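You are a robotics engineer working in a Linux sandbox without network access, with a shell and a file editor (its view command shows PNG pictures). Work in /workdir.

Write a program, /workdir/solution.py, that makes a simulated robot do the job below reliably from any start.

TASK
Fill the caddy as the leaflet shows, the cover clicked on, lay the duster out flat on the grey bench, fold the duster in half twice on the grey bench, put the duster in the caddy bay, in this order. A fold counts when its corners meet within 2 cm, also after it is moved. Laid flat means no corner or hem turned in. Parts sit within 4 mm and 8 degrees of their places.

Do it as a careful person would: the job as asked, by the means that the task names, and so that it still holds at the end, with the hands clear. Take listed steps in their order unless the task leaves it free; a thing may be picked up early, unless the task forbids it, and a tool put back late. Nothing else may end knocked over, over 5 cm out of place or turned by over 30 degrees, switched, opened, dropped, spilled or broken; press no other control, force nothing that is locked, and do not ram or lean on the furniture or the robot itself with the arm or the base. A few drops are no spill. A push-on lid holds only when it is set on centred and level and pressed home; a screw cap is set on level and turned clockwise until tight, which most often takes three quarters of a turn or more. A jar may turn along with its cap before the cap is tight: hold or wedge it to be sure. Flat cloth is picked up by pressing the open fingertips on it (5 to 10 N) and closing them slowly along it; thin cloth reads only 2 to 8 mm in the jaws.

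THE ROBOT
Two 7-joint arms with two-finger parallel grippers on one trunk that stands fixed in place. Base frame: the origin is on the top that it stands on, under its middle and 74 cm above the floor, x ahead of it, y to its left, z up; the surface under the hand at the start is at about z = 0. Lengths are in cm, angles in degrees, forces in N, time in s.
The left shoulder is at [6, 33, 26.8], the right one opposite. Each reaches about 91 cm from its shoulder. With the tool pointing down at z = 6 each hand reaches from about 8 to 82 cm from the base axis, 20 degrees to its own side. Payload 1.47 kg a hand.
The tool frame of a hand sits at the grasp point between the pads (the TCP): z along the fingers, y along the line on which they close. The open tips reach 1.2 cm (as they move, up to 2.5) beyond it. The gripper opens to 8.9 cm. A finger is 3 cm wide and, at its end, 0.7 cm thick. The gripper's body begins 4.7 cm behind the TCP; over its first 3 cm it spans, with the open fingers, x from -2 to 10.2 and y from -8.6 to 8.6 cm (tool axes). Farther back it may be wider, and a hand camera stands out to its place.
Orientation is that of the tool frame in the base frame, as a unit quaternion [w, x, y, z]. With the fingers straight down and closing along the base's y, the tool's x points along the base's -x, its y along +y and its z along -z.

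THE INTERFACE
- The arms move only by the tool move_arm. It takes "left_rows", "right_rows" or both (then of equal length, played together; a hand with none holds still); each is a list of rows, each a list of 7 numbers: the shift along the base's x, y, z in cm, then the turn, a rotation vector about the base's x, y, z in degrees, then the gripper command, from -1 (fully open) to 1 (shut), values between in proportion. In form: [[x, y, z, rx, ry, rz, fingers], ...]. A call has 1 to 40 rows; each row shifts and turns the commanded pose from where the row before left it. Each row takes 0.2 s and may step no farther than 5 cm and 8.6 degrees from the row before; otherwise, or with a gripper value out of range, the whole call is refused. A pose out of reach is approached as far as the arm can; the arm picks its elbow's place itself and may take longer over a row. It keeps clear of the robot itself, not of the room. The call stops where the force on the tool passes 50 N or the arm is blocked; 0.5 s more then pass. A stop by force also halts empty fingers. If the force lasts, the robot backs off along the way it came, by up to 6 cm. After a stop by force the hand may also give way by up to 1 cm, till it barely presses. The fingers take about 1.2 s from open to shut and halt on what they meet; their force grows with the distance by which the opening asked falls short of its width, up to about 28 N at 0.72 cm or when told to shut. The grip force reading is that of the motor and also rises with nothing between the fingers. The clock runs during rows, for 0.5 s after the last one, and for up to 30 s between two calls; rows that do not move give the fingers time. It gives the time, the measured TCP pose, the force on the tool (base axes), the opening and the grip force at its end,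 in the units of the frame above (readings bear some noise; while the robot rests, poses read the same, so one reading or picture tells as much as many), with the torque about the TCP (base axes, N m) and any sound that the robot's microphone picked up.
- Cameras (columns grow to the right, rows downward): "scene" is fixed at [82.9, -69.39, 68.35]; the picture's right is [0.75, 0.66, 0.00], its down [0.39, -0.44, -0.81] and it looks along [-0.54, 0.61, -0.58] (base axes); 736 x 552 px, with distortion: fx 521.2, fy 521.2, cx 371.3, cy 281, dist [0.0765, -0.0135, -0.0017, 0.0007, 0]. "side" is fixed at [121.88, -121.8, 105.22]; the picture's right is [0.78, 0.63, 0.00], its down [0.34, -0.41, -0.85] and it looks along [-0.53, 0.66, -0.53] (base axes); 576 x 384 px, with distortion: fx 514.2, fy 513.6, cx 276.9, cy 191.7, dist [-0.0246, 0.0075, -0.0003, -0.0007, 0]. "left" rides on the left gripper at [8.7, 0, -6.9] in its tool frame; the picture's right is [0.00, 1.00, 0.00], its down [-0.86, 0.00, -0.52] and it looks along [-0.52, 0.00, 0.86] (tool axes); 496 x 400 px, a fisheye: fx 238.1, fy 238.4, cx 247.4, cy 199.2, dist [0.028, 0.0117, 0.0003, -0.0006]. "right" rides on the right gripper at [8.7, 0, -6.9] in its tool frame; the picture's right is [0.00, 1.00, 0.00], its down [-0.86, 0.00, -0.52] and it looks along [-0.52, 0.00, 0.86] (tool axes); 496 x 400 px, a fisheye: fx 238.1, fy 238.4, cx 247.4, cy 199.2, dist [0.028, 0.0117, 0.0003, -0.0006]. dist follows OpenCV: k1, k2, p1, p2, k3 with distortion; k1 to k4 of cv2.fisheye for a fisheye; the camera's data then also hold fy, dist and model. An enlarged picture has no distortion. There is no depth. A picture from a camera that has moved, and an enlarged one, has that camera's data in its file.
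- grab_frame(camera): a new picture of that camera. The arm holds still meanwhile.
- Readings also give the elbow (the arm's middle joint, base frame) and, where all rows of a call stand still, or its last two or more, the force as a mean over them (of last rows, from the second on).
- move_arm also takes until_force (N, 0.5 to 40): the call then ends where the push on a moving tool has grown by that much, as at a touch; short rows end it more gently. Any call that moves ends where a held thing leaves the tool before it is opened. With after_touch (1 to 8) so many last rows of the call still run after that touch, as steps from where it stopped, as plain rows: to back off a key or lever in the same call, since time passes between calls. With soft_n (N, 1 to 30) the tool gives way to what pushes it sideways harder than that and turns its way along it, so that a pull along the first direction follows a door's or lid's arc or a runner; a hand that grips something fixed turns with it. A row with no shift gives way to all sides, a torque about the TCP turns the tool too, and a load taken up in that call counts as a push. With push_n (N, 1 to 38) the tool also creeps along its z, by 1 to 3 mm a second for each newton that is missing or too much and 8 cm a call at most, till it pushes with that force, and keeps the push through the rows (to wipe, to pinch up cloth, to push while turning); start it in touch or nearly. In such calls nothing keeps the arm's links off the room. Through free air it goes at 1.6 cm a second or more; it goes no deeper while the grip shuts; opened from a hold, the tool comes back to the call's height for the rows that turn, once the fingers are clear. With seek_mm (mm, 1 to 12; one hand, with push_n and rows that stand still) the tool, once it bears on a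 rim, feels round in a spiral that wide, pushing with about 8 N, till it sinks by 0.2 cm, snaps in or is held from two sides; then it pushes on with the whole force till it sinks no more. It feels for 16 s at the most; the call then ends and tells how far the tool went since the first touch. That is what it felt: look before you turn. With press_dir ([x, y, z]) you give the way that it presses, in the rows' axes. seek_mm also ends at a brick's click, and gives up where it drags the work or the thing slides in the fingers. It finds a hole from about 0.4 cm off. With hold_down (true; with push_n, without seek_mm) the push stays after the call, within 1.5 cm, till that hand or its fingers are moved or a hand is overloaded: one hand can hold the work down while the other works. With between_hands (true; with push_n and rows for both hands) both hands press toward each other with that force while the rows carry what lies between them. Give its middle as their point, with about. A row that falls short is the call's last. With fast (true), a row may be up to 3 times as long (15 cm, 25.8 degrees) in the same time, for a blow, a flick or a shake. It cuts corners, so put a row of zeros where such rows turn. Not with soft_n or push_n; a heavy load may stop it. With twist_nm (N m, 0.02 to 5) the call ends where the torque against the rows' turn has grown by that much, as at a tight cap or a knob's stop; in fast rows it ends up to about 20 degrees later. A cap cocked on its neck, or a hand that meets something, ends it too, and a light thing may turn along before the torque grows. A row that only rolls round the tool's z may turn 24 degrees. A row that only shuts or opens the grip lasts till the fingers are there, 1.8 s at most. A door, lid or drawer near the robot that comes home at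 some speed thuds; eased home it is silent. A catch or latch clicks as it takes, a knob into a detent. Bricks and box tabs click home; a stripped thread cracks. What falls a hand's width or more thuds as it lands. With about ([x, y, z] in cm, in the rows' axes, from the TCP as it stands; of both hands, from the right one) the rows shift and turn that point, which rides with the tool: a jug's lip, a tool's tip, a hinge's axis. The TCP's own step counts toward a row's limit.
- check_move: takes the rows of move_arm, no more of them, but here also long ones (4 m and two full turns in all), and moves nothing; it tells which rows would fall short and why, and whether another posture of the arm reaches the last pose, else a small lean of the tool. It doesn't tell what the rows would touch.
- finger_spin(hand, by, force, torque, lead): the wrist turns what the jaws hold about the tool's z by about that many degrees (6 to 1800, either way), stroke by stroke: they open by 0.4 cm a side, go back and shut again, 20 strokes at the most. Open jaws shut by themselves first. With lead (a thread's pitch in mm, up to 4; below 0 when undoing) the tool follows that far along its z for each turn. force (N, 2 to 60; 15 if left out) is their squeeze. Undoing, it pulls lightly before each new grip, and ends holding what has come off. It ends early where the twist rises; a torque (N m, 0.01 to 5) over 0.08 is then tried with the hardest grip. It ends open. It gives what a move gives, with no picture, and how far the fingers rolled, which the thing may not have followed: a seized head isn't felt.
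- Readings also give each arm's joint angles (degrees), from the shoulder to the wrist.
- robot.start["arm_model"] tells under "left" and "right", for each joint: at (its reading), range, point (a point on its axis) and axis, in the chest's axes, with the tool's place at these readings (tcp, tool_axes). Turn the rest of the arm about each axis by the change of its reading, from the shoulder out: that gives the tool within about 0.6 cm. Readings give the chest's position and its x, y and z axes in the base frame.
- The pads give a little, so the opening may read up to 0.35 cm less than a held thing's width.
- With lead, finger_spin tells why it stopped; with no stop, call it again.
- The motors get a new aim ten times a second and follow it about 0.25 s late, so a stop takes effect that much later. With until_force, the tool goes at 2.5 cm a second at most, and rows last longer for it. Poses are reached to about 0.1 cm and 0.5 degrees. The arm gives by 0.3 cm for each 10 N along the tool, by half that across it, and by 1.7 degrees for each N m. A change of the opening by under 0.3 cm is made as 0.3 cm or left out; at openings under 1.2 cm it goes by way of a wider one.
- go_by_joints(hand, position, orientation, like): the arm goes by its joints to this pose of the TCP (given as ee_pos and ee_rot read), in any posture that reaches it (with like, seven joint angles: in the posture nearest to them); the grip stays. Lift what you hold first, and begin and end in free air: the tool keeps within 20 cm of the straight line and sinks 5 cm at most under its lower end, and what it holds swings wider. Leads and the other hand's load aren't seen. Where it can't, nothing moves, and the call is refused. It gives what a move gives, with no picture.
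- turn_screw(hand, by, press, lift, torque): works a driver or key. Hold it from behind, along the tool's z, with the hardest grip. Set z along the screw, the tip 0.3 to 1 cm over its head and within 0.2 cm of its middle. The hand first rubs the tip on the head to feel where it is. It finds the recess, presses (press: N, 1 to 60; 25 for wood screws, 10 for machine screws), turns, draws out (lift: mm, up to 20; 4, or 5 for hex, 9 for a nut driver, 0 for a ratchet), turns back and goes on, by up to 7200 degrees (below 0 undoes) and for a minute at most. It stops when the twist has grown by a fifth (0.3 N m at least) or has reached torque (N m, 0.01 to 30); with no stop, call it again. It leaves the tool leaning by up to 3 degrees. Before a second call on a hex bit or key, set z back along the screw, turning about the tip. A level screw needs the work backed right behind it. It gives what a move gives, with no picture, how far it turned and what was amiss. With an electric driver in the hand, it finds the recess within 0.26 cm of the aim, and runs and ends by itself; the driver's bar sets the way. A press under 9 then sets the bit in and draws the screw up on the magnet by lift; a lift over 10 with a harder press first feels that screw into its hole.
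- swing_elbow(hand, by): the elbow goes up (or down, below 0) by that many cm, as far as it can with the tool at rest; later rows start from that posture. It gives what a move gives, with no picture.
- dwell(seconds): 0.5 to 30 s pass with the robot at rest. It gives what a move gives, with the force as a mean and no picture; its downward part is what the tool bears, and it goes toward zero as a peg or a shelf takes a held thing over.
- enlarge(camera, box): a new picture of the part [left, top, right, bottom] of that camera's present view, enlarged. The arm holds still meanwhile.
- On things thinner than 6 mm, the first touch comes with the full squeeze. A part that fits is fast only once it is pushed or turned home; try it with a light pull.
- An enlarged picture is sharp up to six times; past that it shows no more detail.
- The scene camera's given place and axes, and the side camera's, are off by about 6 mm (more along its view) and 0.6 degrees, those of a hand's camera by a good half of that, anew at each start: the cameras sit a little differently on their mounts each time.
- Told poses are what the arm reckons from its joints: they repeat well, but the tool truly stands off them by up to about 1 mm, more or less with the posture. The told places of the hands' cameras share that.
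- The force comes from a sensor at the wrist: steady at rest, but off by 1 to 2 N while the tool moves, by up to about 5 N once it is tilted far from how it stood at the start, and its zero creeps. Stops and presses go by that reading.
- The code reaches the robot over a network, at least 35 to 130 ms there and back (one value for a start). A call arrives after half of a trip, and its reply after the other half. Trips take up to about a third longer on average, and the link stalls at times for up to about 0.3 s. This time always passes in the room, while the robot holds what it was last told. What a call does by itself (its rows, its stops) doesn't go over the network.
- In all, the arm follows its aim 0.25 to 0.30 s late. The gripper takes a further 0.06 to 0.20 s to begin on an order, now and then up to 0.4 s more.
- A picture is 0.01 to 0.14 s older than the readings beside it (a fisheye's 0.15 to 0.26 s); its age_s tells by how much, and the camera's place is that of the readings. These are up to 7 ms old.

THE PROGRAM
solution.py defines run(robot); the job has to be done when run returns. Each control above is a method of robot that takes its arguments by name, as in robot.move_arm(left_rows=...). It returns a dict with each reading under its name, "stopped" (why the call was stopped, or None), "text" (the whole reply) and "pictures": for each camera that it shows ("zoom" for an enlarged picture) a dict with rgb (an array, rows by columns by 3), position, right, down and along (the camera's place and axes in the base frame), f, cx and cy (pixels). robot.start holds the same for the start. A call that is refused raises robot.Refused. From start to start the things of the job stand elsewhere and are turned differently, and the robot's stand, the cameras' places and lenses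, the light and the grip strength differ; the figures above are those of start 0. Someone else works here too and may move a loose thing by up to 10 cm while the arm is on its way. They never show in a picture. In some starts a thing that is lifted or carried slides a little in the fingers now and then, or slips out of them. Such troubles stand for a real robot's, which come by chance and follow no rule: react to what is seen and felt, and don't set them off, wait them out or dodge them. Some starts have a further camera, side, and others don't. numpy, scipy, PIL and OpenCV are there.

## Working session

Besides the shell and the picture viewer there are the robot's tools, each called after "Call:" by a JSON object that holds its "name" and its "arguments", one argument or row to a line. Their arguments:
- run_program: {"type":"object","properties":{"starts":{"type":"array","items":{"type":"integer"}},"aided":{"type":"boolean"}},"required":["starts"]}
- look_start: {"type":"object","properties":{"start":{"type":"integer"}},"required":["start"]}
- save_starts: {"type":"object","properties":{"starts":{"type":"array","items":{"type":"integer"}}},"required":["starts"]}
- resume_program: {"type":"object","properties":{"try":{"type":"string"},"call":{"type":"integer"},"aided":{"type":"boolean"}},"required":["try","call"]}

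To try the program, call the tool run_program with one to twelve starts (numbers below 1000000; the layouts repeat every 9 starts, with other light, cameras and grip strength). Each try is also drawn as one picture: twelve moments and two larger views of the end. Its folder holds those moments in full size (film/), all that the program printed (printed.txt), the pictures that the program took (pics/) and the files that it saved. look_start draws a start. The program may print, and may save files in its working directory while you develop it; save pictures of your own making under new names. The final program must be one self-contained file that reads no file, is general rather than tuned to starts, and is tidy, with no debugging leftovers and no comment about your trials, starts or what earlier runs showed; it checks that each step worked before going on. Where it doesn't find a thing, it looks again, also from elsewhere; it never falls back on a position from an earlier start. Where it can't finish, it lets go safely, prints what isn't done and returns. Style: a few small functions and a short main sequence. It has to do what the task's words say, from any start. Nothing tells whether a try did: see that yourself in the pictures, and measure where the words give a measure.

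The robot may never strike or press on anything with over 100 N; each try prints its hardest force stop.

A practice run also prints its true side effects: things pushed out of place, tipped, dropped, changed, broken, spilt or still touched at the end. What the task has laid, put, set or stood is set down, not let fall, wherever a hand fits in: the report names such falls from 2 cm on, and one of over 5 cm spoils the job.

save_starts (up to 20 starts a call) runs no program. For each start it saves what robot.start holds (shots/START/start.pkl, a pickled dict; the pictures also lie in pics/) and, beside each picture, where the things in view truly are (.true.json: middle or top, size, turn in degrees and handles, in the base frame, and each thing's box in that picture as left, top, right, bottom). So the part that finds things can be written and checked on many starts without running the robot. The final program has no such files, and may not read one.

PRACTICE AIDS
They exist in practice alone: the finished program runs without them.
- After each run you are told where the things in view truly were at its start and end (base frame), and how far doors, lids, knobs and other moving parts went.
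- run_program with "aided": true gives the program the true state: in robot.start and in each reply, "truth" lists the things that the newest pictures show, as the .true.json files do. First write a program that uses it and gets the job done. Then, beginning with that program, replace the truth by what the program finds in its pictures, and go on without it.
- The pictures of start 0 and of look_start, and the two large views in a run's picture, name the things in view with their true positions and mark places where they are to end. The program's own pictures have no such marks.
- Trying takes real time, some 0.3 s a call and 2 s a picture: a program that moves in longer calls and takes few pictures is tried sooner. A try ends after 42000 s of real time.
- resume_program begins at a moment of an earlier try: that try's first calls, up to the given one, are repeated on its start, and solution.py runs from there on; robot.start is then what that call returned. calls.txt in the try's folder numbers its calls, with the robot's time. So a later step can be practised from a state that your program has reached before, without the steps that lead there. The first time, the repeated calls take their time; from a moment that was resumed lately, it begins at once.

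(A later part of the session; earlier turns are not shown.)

View /tmp/m.png

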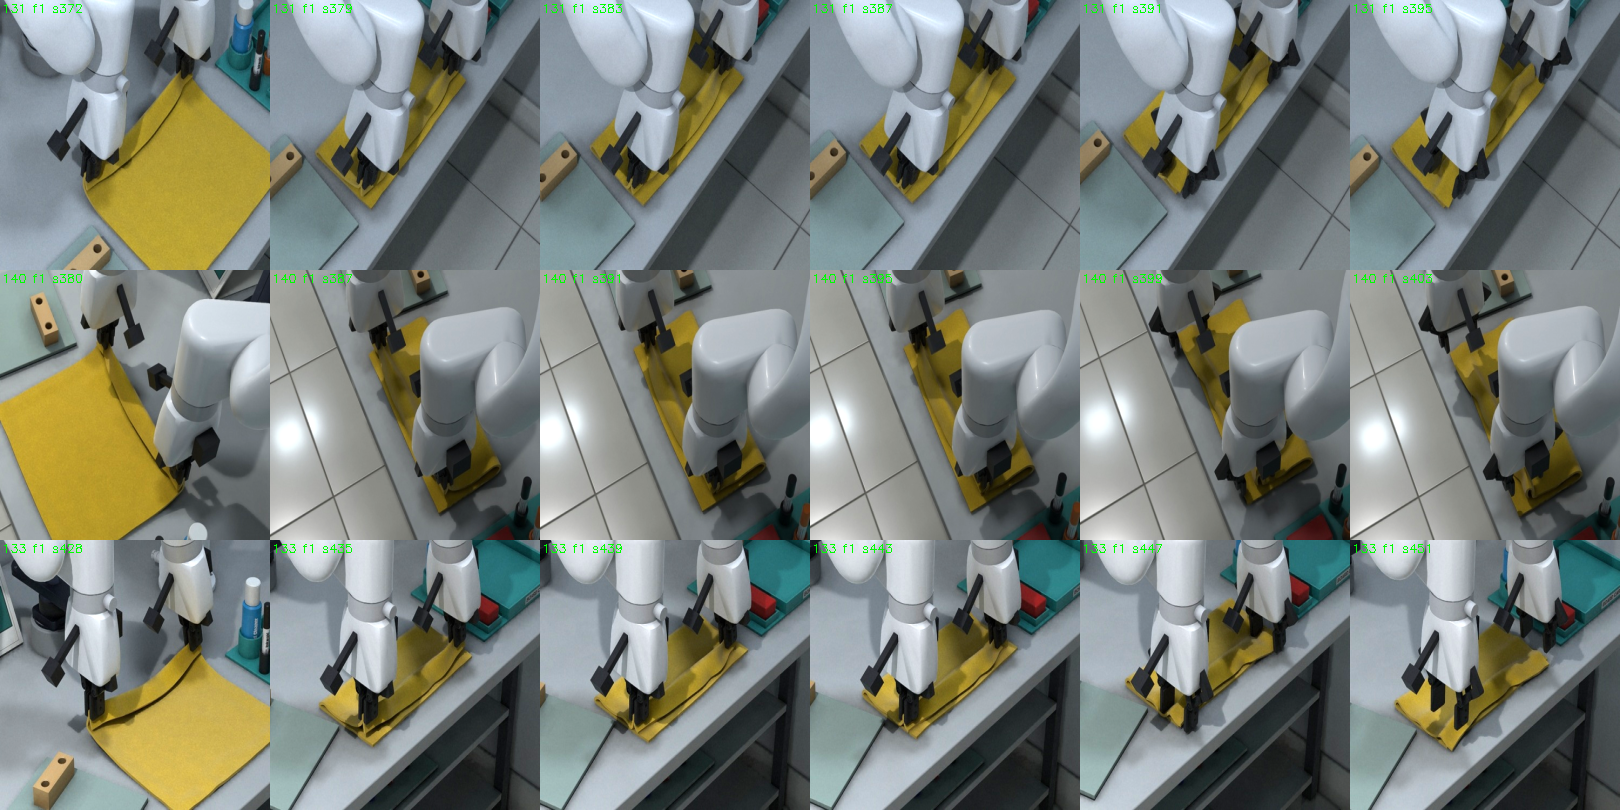

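```bash
cd /workdir && wc -l src/*.py && ls dev
```

```text
   69 src/a_base.py
  278 src/b_arm.py
  170 src/c_sight.py
   57 src/d_things.py
   98 src/e_eyes.py
  201 src/f_parts.py
  121 src/g_duster.py
  305 src/h_fold.py
   30 src/z_main.py
 1329 total
c3.py
cspy.py
cv.py
dry9.py
e1.py
e10.py
e11.py
e12.py
e13.py
e14.py
e15.py
e16.py
e17.py
e18.py
e19.py
e2.py
e20.py
e21.py
e3.py
e4.py
e5.py
e6.py
e7.py
e8.py
e9.py
ev.py
ev2.py
ev3.py
ev4.py
ev5.py
ev6.py
ev7.py
ev8.py
ev9.py
f_parts_v1.py.txt
h9.py
h_fold_v1.py.txt
kin.py
lib0.py
mock.py
p1.py
p2.py
p3.py
p4.py
p5.py
p6.py
pl.py
pl2.py
plib.py
s1.py
s10.py
s11.py
s2.py
s3.py
s5.py
s6.py
s7.py
s8.py
s9.py
seq.sh
sn.sh
spy.py
src_055
src_056
sv.py
vis0.py
vload.py
```

```bash
cd /workdir && cat src/h_fold.py src/z_main.py
```

```text
# ---------------------------------------------------------------- handling the duster

PINCH = 4.5
BITE = .9
HELD = 4.2
LAYER = .45
LOW = 1.5
DRAG = 23.8
LANDING = {'left': (.1, -.75, 0), 'right': (.8, -.8, 0)}
SHORT = 5.1
BAY = np.array([4, 0, .6])
# The duster's sides after no, one and two folds, and how far its outline may stray from them.
SIZES = [((SIDE, SIDE), 1), ((30, 14.7), 2), ((14.8, 14.8), 2.3)]
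OVER_RIM = [(-14, 29, 0, 0), (-14, 11, 0, 0), (-8.5, 7, 0, 0), (-4, 4.8, 0, 0), (.8, 3, 0, 0), (0, 2, 0, 0), (0, .8, 0, 0),
            (3.4, 1.5, 0, 8.7), (3.4, 15, 0, 8.7)]
TRAIL = [(-2, 36, 0, 0), (-8, 32, 0, 0), (3, 17, 0, 0), (15, 2, 0, 0), (15, -.3, 0, 0), (17, 1.5, 0, 4), (17, 15, 0, 4)]
HOLDS = list(product((1, -1), (0, -12, 12, -24, 24)))
ROLLS = {True: [(15, 0), (40, 0)], False: [(15, 0), (30, -15)]}
MILD = [hold for hold in HOLDS if abs(hold[1]) < 20]


def across(outward, side, tilt):
    """Tool axes that close along a direction, with the camera on one side or the other."""
    return down(bearing(outward) + 90 * side, tilt)


def ways_along(origin, ahead, axes, steps):
    """Waypoints for the fingertips, each given as distance ahead, height, forward lean of the wrist and opening."""
    return [by_tips(origin + far * ahead + z * UP, lean(bearing(ahead), roll) @ axes, width) for far, z, roll, width in steps]


def pinch_ways(hem, outward, hold, width=PINCH, bite=BITE):
    """Four waypoints: down onto the cloth with the outer finger just inside a hem, and up again shut."""
    return ways_along(hem - bite * outward, -outward, across(outward, *hold),
                      [(9, 18, 0, width), (width / 2, 5, 0, width), (width / 2, .5, 0, width), (width - .3, 3.5, 0, 0)])


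def set_down_ways(hem, outward, axes, z):
    """Nine waypoints that put a pinched hem down at a place, undo the pinch and stroke its pleat out."""
    return ways_along(hem - HELD * outward, outward, axes,
                      [(1.3, z + 1.5, 0, 0), (0, z - .3, 0, 0), (0, -.3, 0, 0), (2.3, z, 0, 5), (2.3, 5, 0, 5),
                       (-3.2, 5, 0, 1.3), (-3.2, .2, 0, 1.3), (0, .5, 0, 7.7), (0, 15, 0, 7.7)])


def trail_ways(hem, ahead, axes, roll):
    """Four waypoints that trail the hanging duster ahead, its lower hem coming to lie at a place."""
    return ways_along(hem, ahead, axes, [(3, 33, roll, 0), (-2, 27, roll, 0), (4, 23.3, roll, 0), (20, 6.5, 0, 0)])


def part(stroke, first, last=None):
    return {hand: path[first:last] for hand, path in stroke.items()}


def rub(rig, stroke, force):
    """Presses the fingertips on the cloth at a waypoint, and opens or shuts them along it for the next one.

    Shut fingers first part a little and settle. Then the hand shifts so that the inner finger stays put.
    """
    rig.move(part(stroke, 0, 1), .5, until_force=3)
    first = max(rig.asked[hand] or max(rig.width(hand) + .8, 1.3) for hand in stroke)
    last = max(next(iter(stroke.values()))[1][2], .5)
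    widths = np.r_[np.arange(first, max(last, 1.2), np.copysign(.45, last - first)), [last] * 4]
    rows = {}
    for hand, (here, there, *_) in stroke.items():
        way = unit(at_height(there[0] - here[0], 0))
        rows[hand] = [[0, 0, 0, 0, 0, 0, width] for width in [here[2]] * 4 + [first] * 7] + [
            [*way * abs(now - then) / 2 + (tip_length(now) - tip_length(then)) * UP, 0, 0, 0, now * (now > 1.2)]
            for then, now in zip(widths, widths[1:])]
    rig.play(rows, push_n=force, press_dir=[0, 0, -1])


def pinch(rig, stroke, layers):
    """Takes up so many layers of cloth by a stroke's first waypoints."""
    rig.move(part(stroke, 1, 2))
    rub(rig, part(stroke, 2), 10)
    if any(not LAYER * (layers - .5) < rig.width(hand) < 3 for hand in stroke):
        rig.grip(stroke, PINCH)
        raise Setback('the pinch missed the cloth')


def lay(rig, stroke):
    """Takes the cloth through a stroke whose last three waypoints let go of it."""
    rig.move(part(stroke, 0, -3), 1.5, LAYER / 2)
    rig.move(part(stroke, -3, -2), .4)
    rig.move(part(stroke, -2), 2)


def lay_pressed(rig, stroke, force=7):
    """Takes the cloth through a stroke, and undoes the pinch with the fingertips pressed on it."""
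    rig.move(part(stroke, 0, -3), 1.5, LAYER / 2)
    rub(rig, part(stroke, -3), force)
    rig.move(part(stroke, -1))


def lay_smooth(rig, stroke):
    """Takes the cloth through a stroke that ends with setting its hem down."""
    lay_pressed(rig, part(stroke, 0, -4))
    lay_pressed(rig, part(stroke, -4), 4)


def spread_paths(corner, inward, along, hem, ahead, asides):
    """The (cost, path) options for a hand that takes a corner, with the trailing at each of two distances aside."""
    for hold, later, (roll, last) in product(HOLDS, HOLDS, ROLLS[ahead[0] > 0]):
        axes = lean(bearing(ahead), last) @ across(ahead, *later)
        path = pinch_ways(corner + 1.5 * along, -inward, hold)
        path += ways_along(corner + 1.5 * along, inward, path[0][1], [(7, 13, 0, 0)])
        narrow, wide = (trail_ways(hem + aside, ahead, axes, roll) + set_down_ways(hem + aside + SIDE * ahead, ahead, axes, LOW)
                        for aside in asides)
        path = [(*wide[0][:2], PINCH)] + path[1:] + narrow + narrow[3::-1] + wide
        twist = Rotation.from_matrix(axes @ path[1][1].T).magnitude()
        if twist < 2.6:
            yield twist + 2 * (hold[0] != later[0]) + (abs(hold[1]) + abs(later[1]) + roll / 4 + abs(last)) / 40, path


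def spreads(rig, squares, tips):
    """The strokes that could lay the duster out by the two ends of a hem, on the best of the squares that will do."""
    (_, first, (onward, first_in)), (_, second, (second_in, back)) = tips
    corners = (first, first_in, onward), (second, second_in, back)
    narrow = np.linalg.norm(np.subtract(*(corner + HELD * inward + 1.5 * along for corner, inward, along in corners))) / 2
    options = []
    for (cost, place, away), sign in product(squares, (1, -1)):
        ahead, left = sign * away, np.cross(UP, away)
        if len(options) < 80 and unit(np.cross(second - first, UP)) @ ahead > -.4:
            paths = {hand: list(spread_paths(*corner, place - SIDE / 2 * ahead, ahead,
                                             np.outer([np.clip(narrow - .5, 7, 12), 14], side * left)))
                     for hand, side, corner in zip(HANDS, (1, -1), corners[::-sign])}
            options += [(cost + extra, stroke, place, ahead) for extra, stroke in rig.pairs(paths)]
    return options


def spread(rig, eyes, options):
    """Lifts the duster with both hands, pulls it taut between them and lays it out."""
    _, stroke, place, ahead = rig.take_up(options)
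    pinch(rig, stroke, 1)
    eyes.duster, eyes.trailed = place, ahead
    rig.move(part(stroke, 3, 6), 2.5, LAYER / 2)
    rig.move(part(stroke, 22, 23), .4, LAYER / 2, until_force=2)
    narrow, wide = (np.linalg.norm(stroke['left'][k][0] - stroke['right'][k][0]) for k in (5, 22))
    share = max(np.linalg.norm(rig.pose('left')[0] - rig.pose('right')[0]) - .6 - narrow, 0) / (wide - narrow)
    lay_smooth(rig, {h: [between(*ways, share) for ways in zip(path[6:18], path[23:])] for h, path in stroke.items()})


def first_fold_paths(corner, inward, along, hem, landing, away):
    """The (cost, path) options for a hand that lifts a far corner, trails the duster out upside down and doubles it back."""
    for (side, tilt), later, (roll, last) in product(HOLDS, HOLDS, ROLLS[False]):
        axes = across(away, *later)
        path = pinch_ways(corner + 1.5 * along, -inward, (side, tilt))
        path += ways_along(corner + 1.5 * along, inward, path[0][1], [(7, 13, 0, 0)])
        path += trail_ways(hem, -away, lean(bearing(-away), last) @ axes, roll)
        path += ways_along(hem, -away, axes, [(DRAG, 4, last, 0), (20.8, 6.8, last, 0), (14.3, 9, 0, 0)])
        path += ways_along(landing, -away, axes, [(8, 6.5, 0, 0)]) + set_down_ways(landing, away, axes, LOW + LAYER)[:5]
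        if side == later[0]:
            yield (abs(tilt) + abs(later[1]) + roll / 4 + abs(last)) / 40, path


def first_folds(rig, squares, corners):
    """The strokes that could fold the flat duster."""
    options = []
    for cost, place, away in squares:
        far = np.roll(corners, -np.argmax((corners + np.roll(corners, -1, 0)) @ away), 0)
        if len(options) < 120:
            paths, axes = {}, turn(UP, bearing(away))
            cost += 3 * (rig.choose(second_folds(place + [(0, -16, 0), (15, -16, 0), (15, 16, 0), (0, 16, 0)] @ axes.T)) is None)
            for hand, side, k in zip(HANDS, (1, -1), (1, 0)):
                hem = place + axes @ (12.8, side * (SIDE / 2 - 1.7), 0)
                paths[hand] = list(first_fold_paths(far[k], unit(far[3 - k] - far[k]), unit(far[1 - k] - far[k]),
                                                    hem, hem + axes @ LANDING[hand], away))
            options += [(cost + extra, stroke, away) for extra, stroke in rig.pairs(paths)]
    return options


def fold_once(rig, eyes, corners):
    """Folds the flat duster. Gives the way that the hems come to face."""
    _, stroke, away = rig.take_up(first_folds(rig, lanes(eyes), corners))
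    pinch(rig, stroke, 1)
    lay_pressed(rig, part(stroke, 3))
    return away


def second_folds(corners):
    """The strokes that could fold a strip's third side onto its first, where the pinched hem flips flat as it is let go."""
    start, end = corners[2:].mean(0), corners[:2].mean(0)
    ahead = unit(end - start)
    for hand, (side, tilt), later in product(HANDS, HOLDS, (0, -12, 12)):
        axes = across(-ahead, side, tilt + later)
        path = pinch_ways(start, -ahead, (side, tilt))
        path += ways_along(start, ahead, axes, [(8.6, 7, 12, 0), (15.6, 9.5, 28, 0)])
        path += ways_along(end - SHORT * ahead, ahead, axes,
                           [(-3.3, 7, 35, 0), (0, 3, 35, 0), (-.9, 3.7, 35, 3.2), (2, 7.5, 35, 3.2), (2, 15, 15, 3.2)])
        yield abs(tilt) / 25 + abs(later) / 8, {hand: path}, ahead


def fold_again(rig, corners):
    """Folds the strip. Gives the way that the end which it moved comes to face."""
    _, stroke, way = rig.take_up(second_folds(np.roll(corners, 1, 0)))
    pinch(rig, stroke, 2)
    lay(rig, part(stroke, 3))
    return way


def sweeps(corners):
    """The strokes that could brush a turned-back hem out toward the first side."""
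    ahead = np.cross(unit(corners[1] - corners[0]), UP)
    for hand, hold in product(HANDS, MILD):
        steps = [(-12, 18, 0, 1.5), (-12, 3.8, 0, 1.5), (-8, 3, 0, 1.5), (.5, 2.8, 0, 1.5), (.5, 15, 0, 1.5)]
        yield abs(hold[1]) / 12, {hand: ways_along(.4 * corners[0] + .6 * corners[1], ahead, across(ahead, *hold), steps)}


def carries(rig, cost, hand, lift, paths):
    """The option, if any is safe, of a lifting stroke and the best of some strokes to go on with."""
    now = rig.posture(hand, lift[-1])
    best = rig.choose([(cost + np.abs(rig.posture(hand, path[0]) - now).max() / 120, {hand: path}) for path in paths], ['caddy'])
    return [(best[0], {hand: lift}, best[1])] if best else []


def carry(rig, eyes, options, layers):
    """Lifts the duster with one hand and lays it down elsewhere. Gives the turn that it got."""
    _, lift, onward = rig.take_up(options, ['caddy'])
    pinch(rig, lift, layers)
    rig.move(part(lift, 3), 1.5, LAYER / 2)
    rig.begin(onward)
    hand, = lift
    eyes.duster = at_height(onward[hand][-5][0], 0)
    lay_pressed(rig, onward)
    return onward[hand][0][1] @ lift[hand][0][1].T


def shelvings(rig, eyes, corners):
    """The ways to lift the folded duster by its first fold and trail its loose corners into the bay."""
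    along = unit(corners[2] - corners[3])
    hem, outward = corners[3] + 4.2 * along, np.cross(UP, along)
    p, axes = eyes.poses['caddy']
    frames = [axes @ turn(UP, quarter) for quarter in (90, 180, 270)]
    for hand, hold in product(HANDS, MILD):
        lift = pinch_ways(hem, outward, hold, 8.5, 1.3)
        lift += ways_along(hem, -outward, lift[0][1], [(13, 11, 0, 0), (13, 29, 0, 0)])
        yield from carries(rig, abs(hold[1]) / 12, hand, lift, [
            ways_along(p + axes @ BAY + frame @ (.4, 3.1, 0), frame[:, 0], across(frame[:, 0], *hold), OVER_RIM) for frame in frames])


def hauls(rig, eyes, outline, loose):
    """The ways to lift the top layer alone, best by a loose corner, so that the duster falls open, and trail it over the bench."""
    (_, place, away), *_ = lanes(eyes)
    for (like, corner, (along, inward)), hand, hold in product(tips_of(outline), HANDS, MILD):
        lift = pinch_ways(corner + 2.2 * along, -inward, hold, min(3 + rig.whim / 2, PINCH), .8)
        lift += ways_along(corner, inward, lift[0][1], [(7, 33, 0, 0)])
        yield from carries(rig, abs(hold[1]) / 12 - like + np.linalg.norm(corner - loose) / 10, hand, lift, [
            ways_along(place, ahead, across(ahead, side, 0), TRAIL)
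            for ahead in (turn(UP, 30) @ away, turn(UP, -30) @ away) for side in (1, -1)])


def hem_ends(eyes, outline):
    """Pairs of the outline's pointed places, counter-clockwise, with the doubt that they are the two ends of a hem.

    The hem that trailed in the last laying is the one to trust.
    """
    tips, rated = list(tips_of(outline)), []
    for i, j in permutations(range(len(tips)), 2):
        (one, here, _), (other, there, _) = tips[i], tips[j]
        length = np.linalg.norm(there - here)
        straight = np.linalg.norm(np.linspace(here, there, 20)[:, None] - outline, axis=2).min(1).max() < 2
        passed = sum(max(0, 1 + tip[0] / 1.5) for tip in (tips * 2)[i + 1:j + len(tips) * (j < i)])
        if 14 < length < SIDE + 2:
            rated.append((3 * passed - one - other - 2 * (straight and length > SIDE - 3) + (here + there) @ eyes.trailed / 20
                          + eyes.rig.chance.random() * eyes.rig.whim / 4, (tips[i], tips[j])))
    return sorted(rated, key=lambda entry: entry[0])


def open_out(rig, eyes, outline, loose, folded):
    """Spreads the duster with both hands or, if it is folded or out of their reach, shakes it out with one."""
    squares, options = lanes(eyes), []
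    for doubt, tips in hem_ends(eyes, outline):
        if not folded and all(cost > 3 * doubt + 4 for cost, *_ in options):
            options += [(cost + 3 * doubt, *rest) for cost, *rest in spreads(rig, squares, tips)]
    if options:
        spread(rig, eyes, options)
    else:
        carry(rig, eyes, hauls(rig, eyes, outline, loose), 1)


def tend_duster(rig, eyes, folds):
    """Looks at the duster and takes it one step further; folds lists the directions of those made so far."""
    outline, views = see_duster(eyes)
    corners, stray = box_of(outline, folds[0] if folds else heading(0))
    sides, slack = SIZES[len(folds)]
    stray = max(stray, *np.abs(np.linalg.norm(corners - np.roll(corners, -1, 0), axis=1) - sides * 2))
    creased = len(folds) == 2 and creasing(views, corners) > .08
    p, axes = eyes.poses['caddy']
    if stray > slack or creased and rig.whim > 1:
        open_out(rig, eyes, outline, corners[0], bool(folds))
        folds.clear()
    elif not folds:
        folds.append(fold_once(rig, eyes, corners))
    elif len(folds) == 1:
        folds.append(fold_again(rig, corners))
    elif creased:
        rig.move(rig.take_up(sweeps(np.roll(corners, 1, 0)), ['caddy'])[1], 1.5)
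        raise Setback('a hem was turned back')
    elif np.abs((outline - p) @ axes - BAY).max() > 9.7:
        folds[0] = carry(rig, eyes, shelvings(rig, eyes, corners), 4) @ folds[0]
    else:
        return True
    return False


# ---------------------------------------------------------------- the job

def persist(rig, what, tries, step, *arguments):
    """Repeats a step till it tells that it is done, letting go after each setback."""
    rig.whim = 0
    for _ in range(tries):
        try:
            if step(*arguments):
                return True
            rig.whim = 0
        except (Setback, rig.robot.Refused) as setback:
            print(f'Setback ({what}): {setback}')
            rig.whim += 1
            rig.let_go()
    print(f'Not done: {what}')
    return False


def fill_caddy(rig, eyes):
    return (persist(rig, 'finding the caddy and the board', 4, eyes.survey)
            and all(persist(rig, f'placing the {name}', 8, stow, rig, eyes, name) for name in PARTS))


def run(robot):
    rig = Rig(robot)
    eyes = Eyes(rig)
    if fill_caddy(rig, eyes):
        persist(rig, 'folding and stowing the duster', 20, tend_duster, rig, eyes, [])
```

```bash
cd /workdir && cat src/g_duster.py
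```

```text
# ---------------------------------------------------------------- seeing the duster

SIDE = 29.6
PITCH = .25


def evenly(points):
    """Points PITCH cm apart round a closed line."""
    points = np.vstack([points, points[:1]])
    marks = np.r_[0, np.cumsum(np.linalg.norm(np.diff(points, axis=0), axis=1))]
    return np.stack([np.interp(np.arange(0, marks[-1], PITCH), marks, values) for values in points.T], 1)


def trace(views, around, radius):
    """The outline, on the bench, of the largest yellow patch that the views agree on."""
    across = np.arange(-radius, radius, radius / 250)
    grid = np.stack(np.meshgrid(around[0] + across, around[1] + across, [.3]), -1)[:, :, 0]
    cuts = []
    for view in views:
        ray = view.local(grid)
        above_fingers = ray[..., 1] < .16 * ray[..., 2]
        cuts.append(np.where(above_fingers, view.read('yellow', view.project(grid)), np.nan))
    mask = (np.fmin.reduce(cuts) > .5) & (np.isfinite(cuts).sum(0) > 1)
    lines = cv2.findContours(mask.astype(np.uint8), cv2.RETR_EXTERNAL, cv2.CHAIN_APPROX_NONE)[0]
    line = max(lines, key=cv2.contourArea, default=[])
    if len(line) * radius / 250 < SIDE:
        return None
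    return evenly(gaussian_filter(grid[line[::-1, 0, 1], line[::-1, 0, 0]] * (1, 1, 0), (1, 0), mode='wrap'))


def middle(outline):
    return (outline.min(0) + outline.max(0)) / 2


def see_duster(eyes):
    """The duster's outline, counter-clockwise, and the views. It is looked for where it was last, then all over."""
    for place in [eyes.duster, eyes.duster, (30, 0, 0), (35, 30, 0), (30, -30, 0)]:
        for _ in range(3):
            views = eyes.look(np.array(place), 52, 3, distance=48)
            outline = trace(views, place, 30)
            if outline is None:
                break
            seen_whole = np.linalg.norm(outline - place, axis=1).max() < 25
            place = eyes.duster = middle(outline)
            if seen_whole:
                return outline, views
    raise Setback('the duster is not to be found')


def box_of(outline, along):
    """The corners of the quadrangle that an outline follows, and how far it strays from it.

    They run counter-clockwise; the side from the first to the second is the one that faces along the direction.
    """
    corners = np.c_[cv2.boxPoints(cv2.minAreaRect(outline[:, :2].astype(np.float32))), np.zeros(4)]
    corners = np.roll(corners, -np.argmax(unit(corners + np.roll(corners, -1, 0) - 2 * corners.mean(0)) @ along), 0)
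    for band in (2, 1):
        sides = []
        for start, end in zip(corners, np.roll(corners, -1, 0)):
            way = unit(end - start)
            share, off = (outline - start) @ way / np.linalg.norm(end - start), (outline - start) @ np.cross(way, UP)
            near = outline[(np.abs(share - .5) < .45) & (np.abs(off) < band), :2]
            if len(near) < 10:
                return corners, np.inf
            dx, dy, x, y = cv2.fitLine(near, cv2.DIST_HUBER, .2, .01, .01)[:, 0]
            sides.append(np.cross((x, y, 1), (x + dx, y + dy, 1)))
        corners = np.cross(np.roll(sides, 1, 0), sides)
        corners = corners / corners[:, 2:] * (1, 1, 0)
    apart = np.linalg.norm(evenly(corners)[:, None] - outline, axis=2)
    return corners, max(apart.min(0).max(), apart.min(1).max())


def creasing(views, corners):
    """How strongly dark lines, as of a hem that is turned back, show on top of the twice folded duster."""
    shares = np.linspace(0, 1, 150)[:, None]
    grid = np.linspace(corners[0] + shares * (corners[1] - corners[0]), corners[3] + shares * (corners[2] - corners[3]), 150)
    strengths = []
    for view in views:
        columns, rows = view.project(grid + 2.5 * UP).T
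        shade = map_coordinates(np.log(view.rgb[..., :2].sum(2)), [rows, columns], order=1, mode='nearest')
        strengths.append(np.percentile((gaussian_filter(shade, 3.5) - gaussian_filter(shade, 1))[25:-25, 25:-25], 99.5))
    return np.median(strengths)


def tips_of(outline):
    """The outline's pointed places: how like a corner each is, where it is, and the ways that its edges run."""
    def edges_at(length):
        return [unit(np.roll(outline, k * int(length / PITCH), 0) - outline) for k in (-1, 1)]

    def angles(length):
        ahead, behind = edges_at(length)
        return np.degrees(np.arctan2(np.cross(ahead, behind)[:, 2], (ahead * behind).sum(1))) % 360

    sharp, wide, ways = angles(1), angles(3), edges_at(4.5)
    blend = (sharp + wide) / 2
    for k in np.nonzero((blend == minimum_filter1d(blend, int(5 / PITCH), mode='wrap')) & (blend < 145))[0]:
        yield -(abs(sharp[k] - 95) + abs(wide[k] - 90)) / 40, outline[k], [way[k] for way in ways]


def lanes(eyes):
    """The best free squares between the things on the bench: cost, middle and direction away from the robot."""
    rims, found = {}, []
    for name, piece in (('caddy', SHAPES['caddy'][0]), ('board', SHAPES['board'][1])):
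        p, axes = eyes.poses[name]
        rims[name] = evenly(p + piece.points[[0, 2, 6, 4]] @ axes.T)[::4] * (1, 1, 0)
    feet = [(*arm.shoulder[:2], 7) for arm in eyes.rig.arms.values()] + [post[:3] for post in MAST]
    rims['robot'] = np.array([(x, y, 0) + r * heading(a) for x, y, r in feet for a in range(0, 360, 30)])
    bench = ConvexHull(np.vstack(list(rims.values()))[:, :2]).equations
    middles = np.array(list(product(range(15, 60), range(-30, 31), [0.])))
    for yaw in bearing(eyes.poses['caddy'][1][:, 0]) + np.arange(0, 360, 7.5):
        if heading(yaw)[0] < .45:
            continue
        axes = turn(UP, yaw)
        room = {name: np.abs((rim - middles[:, None]) @ axes).max(2).min(1) - SIDE / 2 for name, rim in rims.items()}
        over = (middles[:, :2] @ bench[:, :2].T + bench[:, 2] + np.abs(bench[:, :2] @ axes[:2]).sum(1) * SIDE / 2).max(1)
        cost = np.maximum(over - 3, 0) + sum(weight * np.maximum(wish - room[name], 0) for name, wish, weight in (
            ('board', 1, 3), ('caddy', 1.5, 3), ('caddy', 6, .1), ('robot', 16, .3)))
        found.append((cost.min(), middles[cost.argmin()], heading(yaw)))
    return sorted(found, key=lambda lane: lane[0])[:6]
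```

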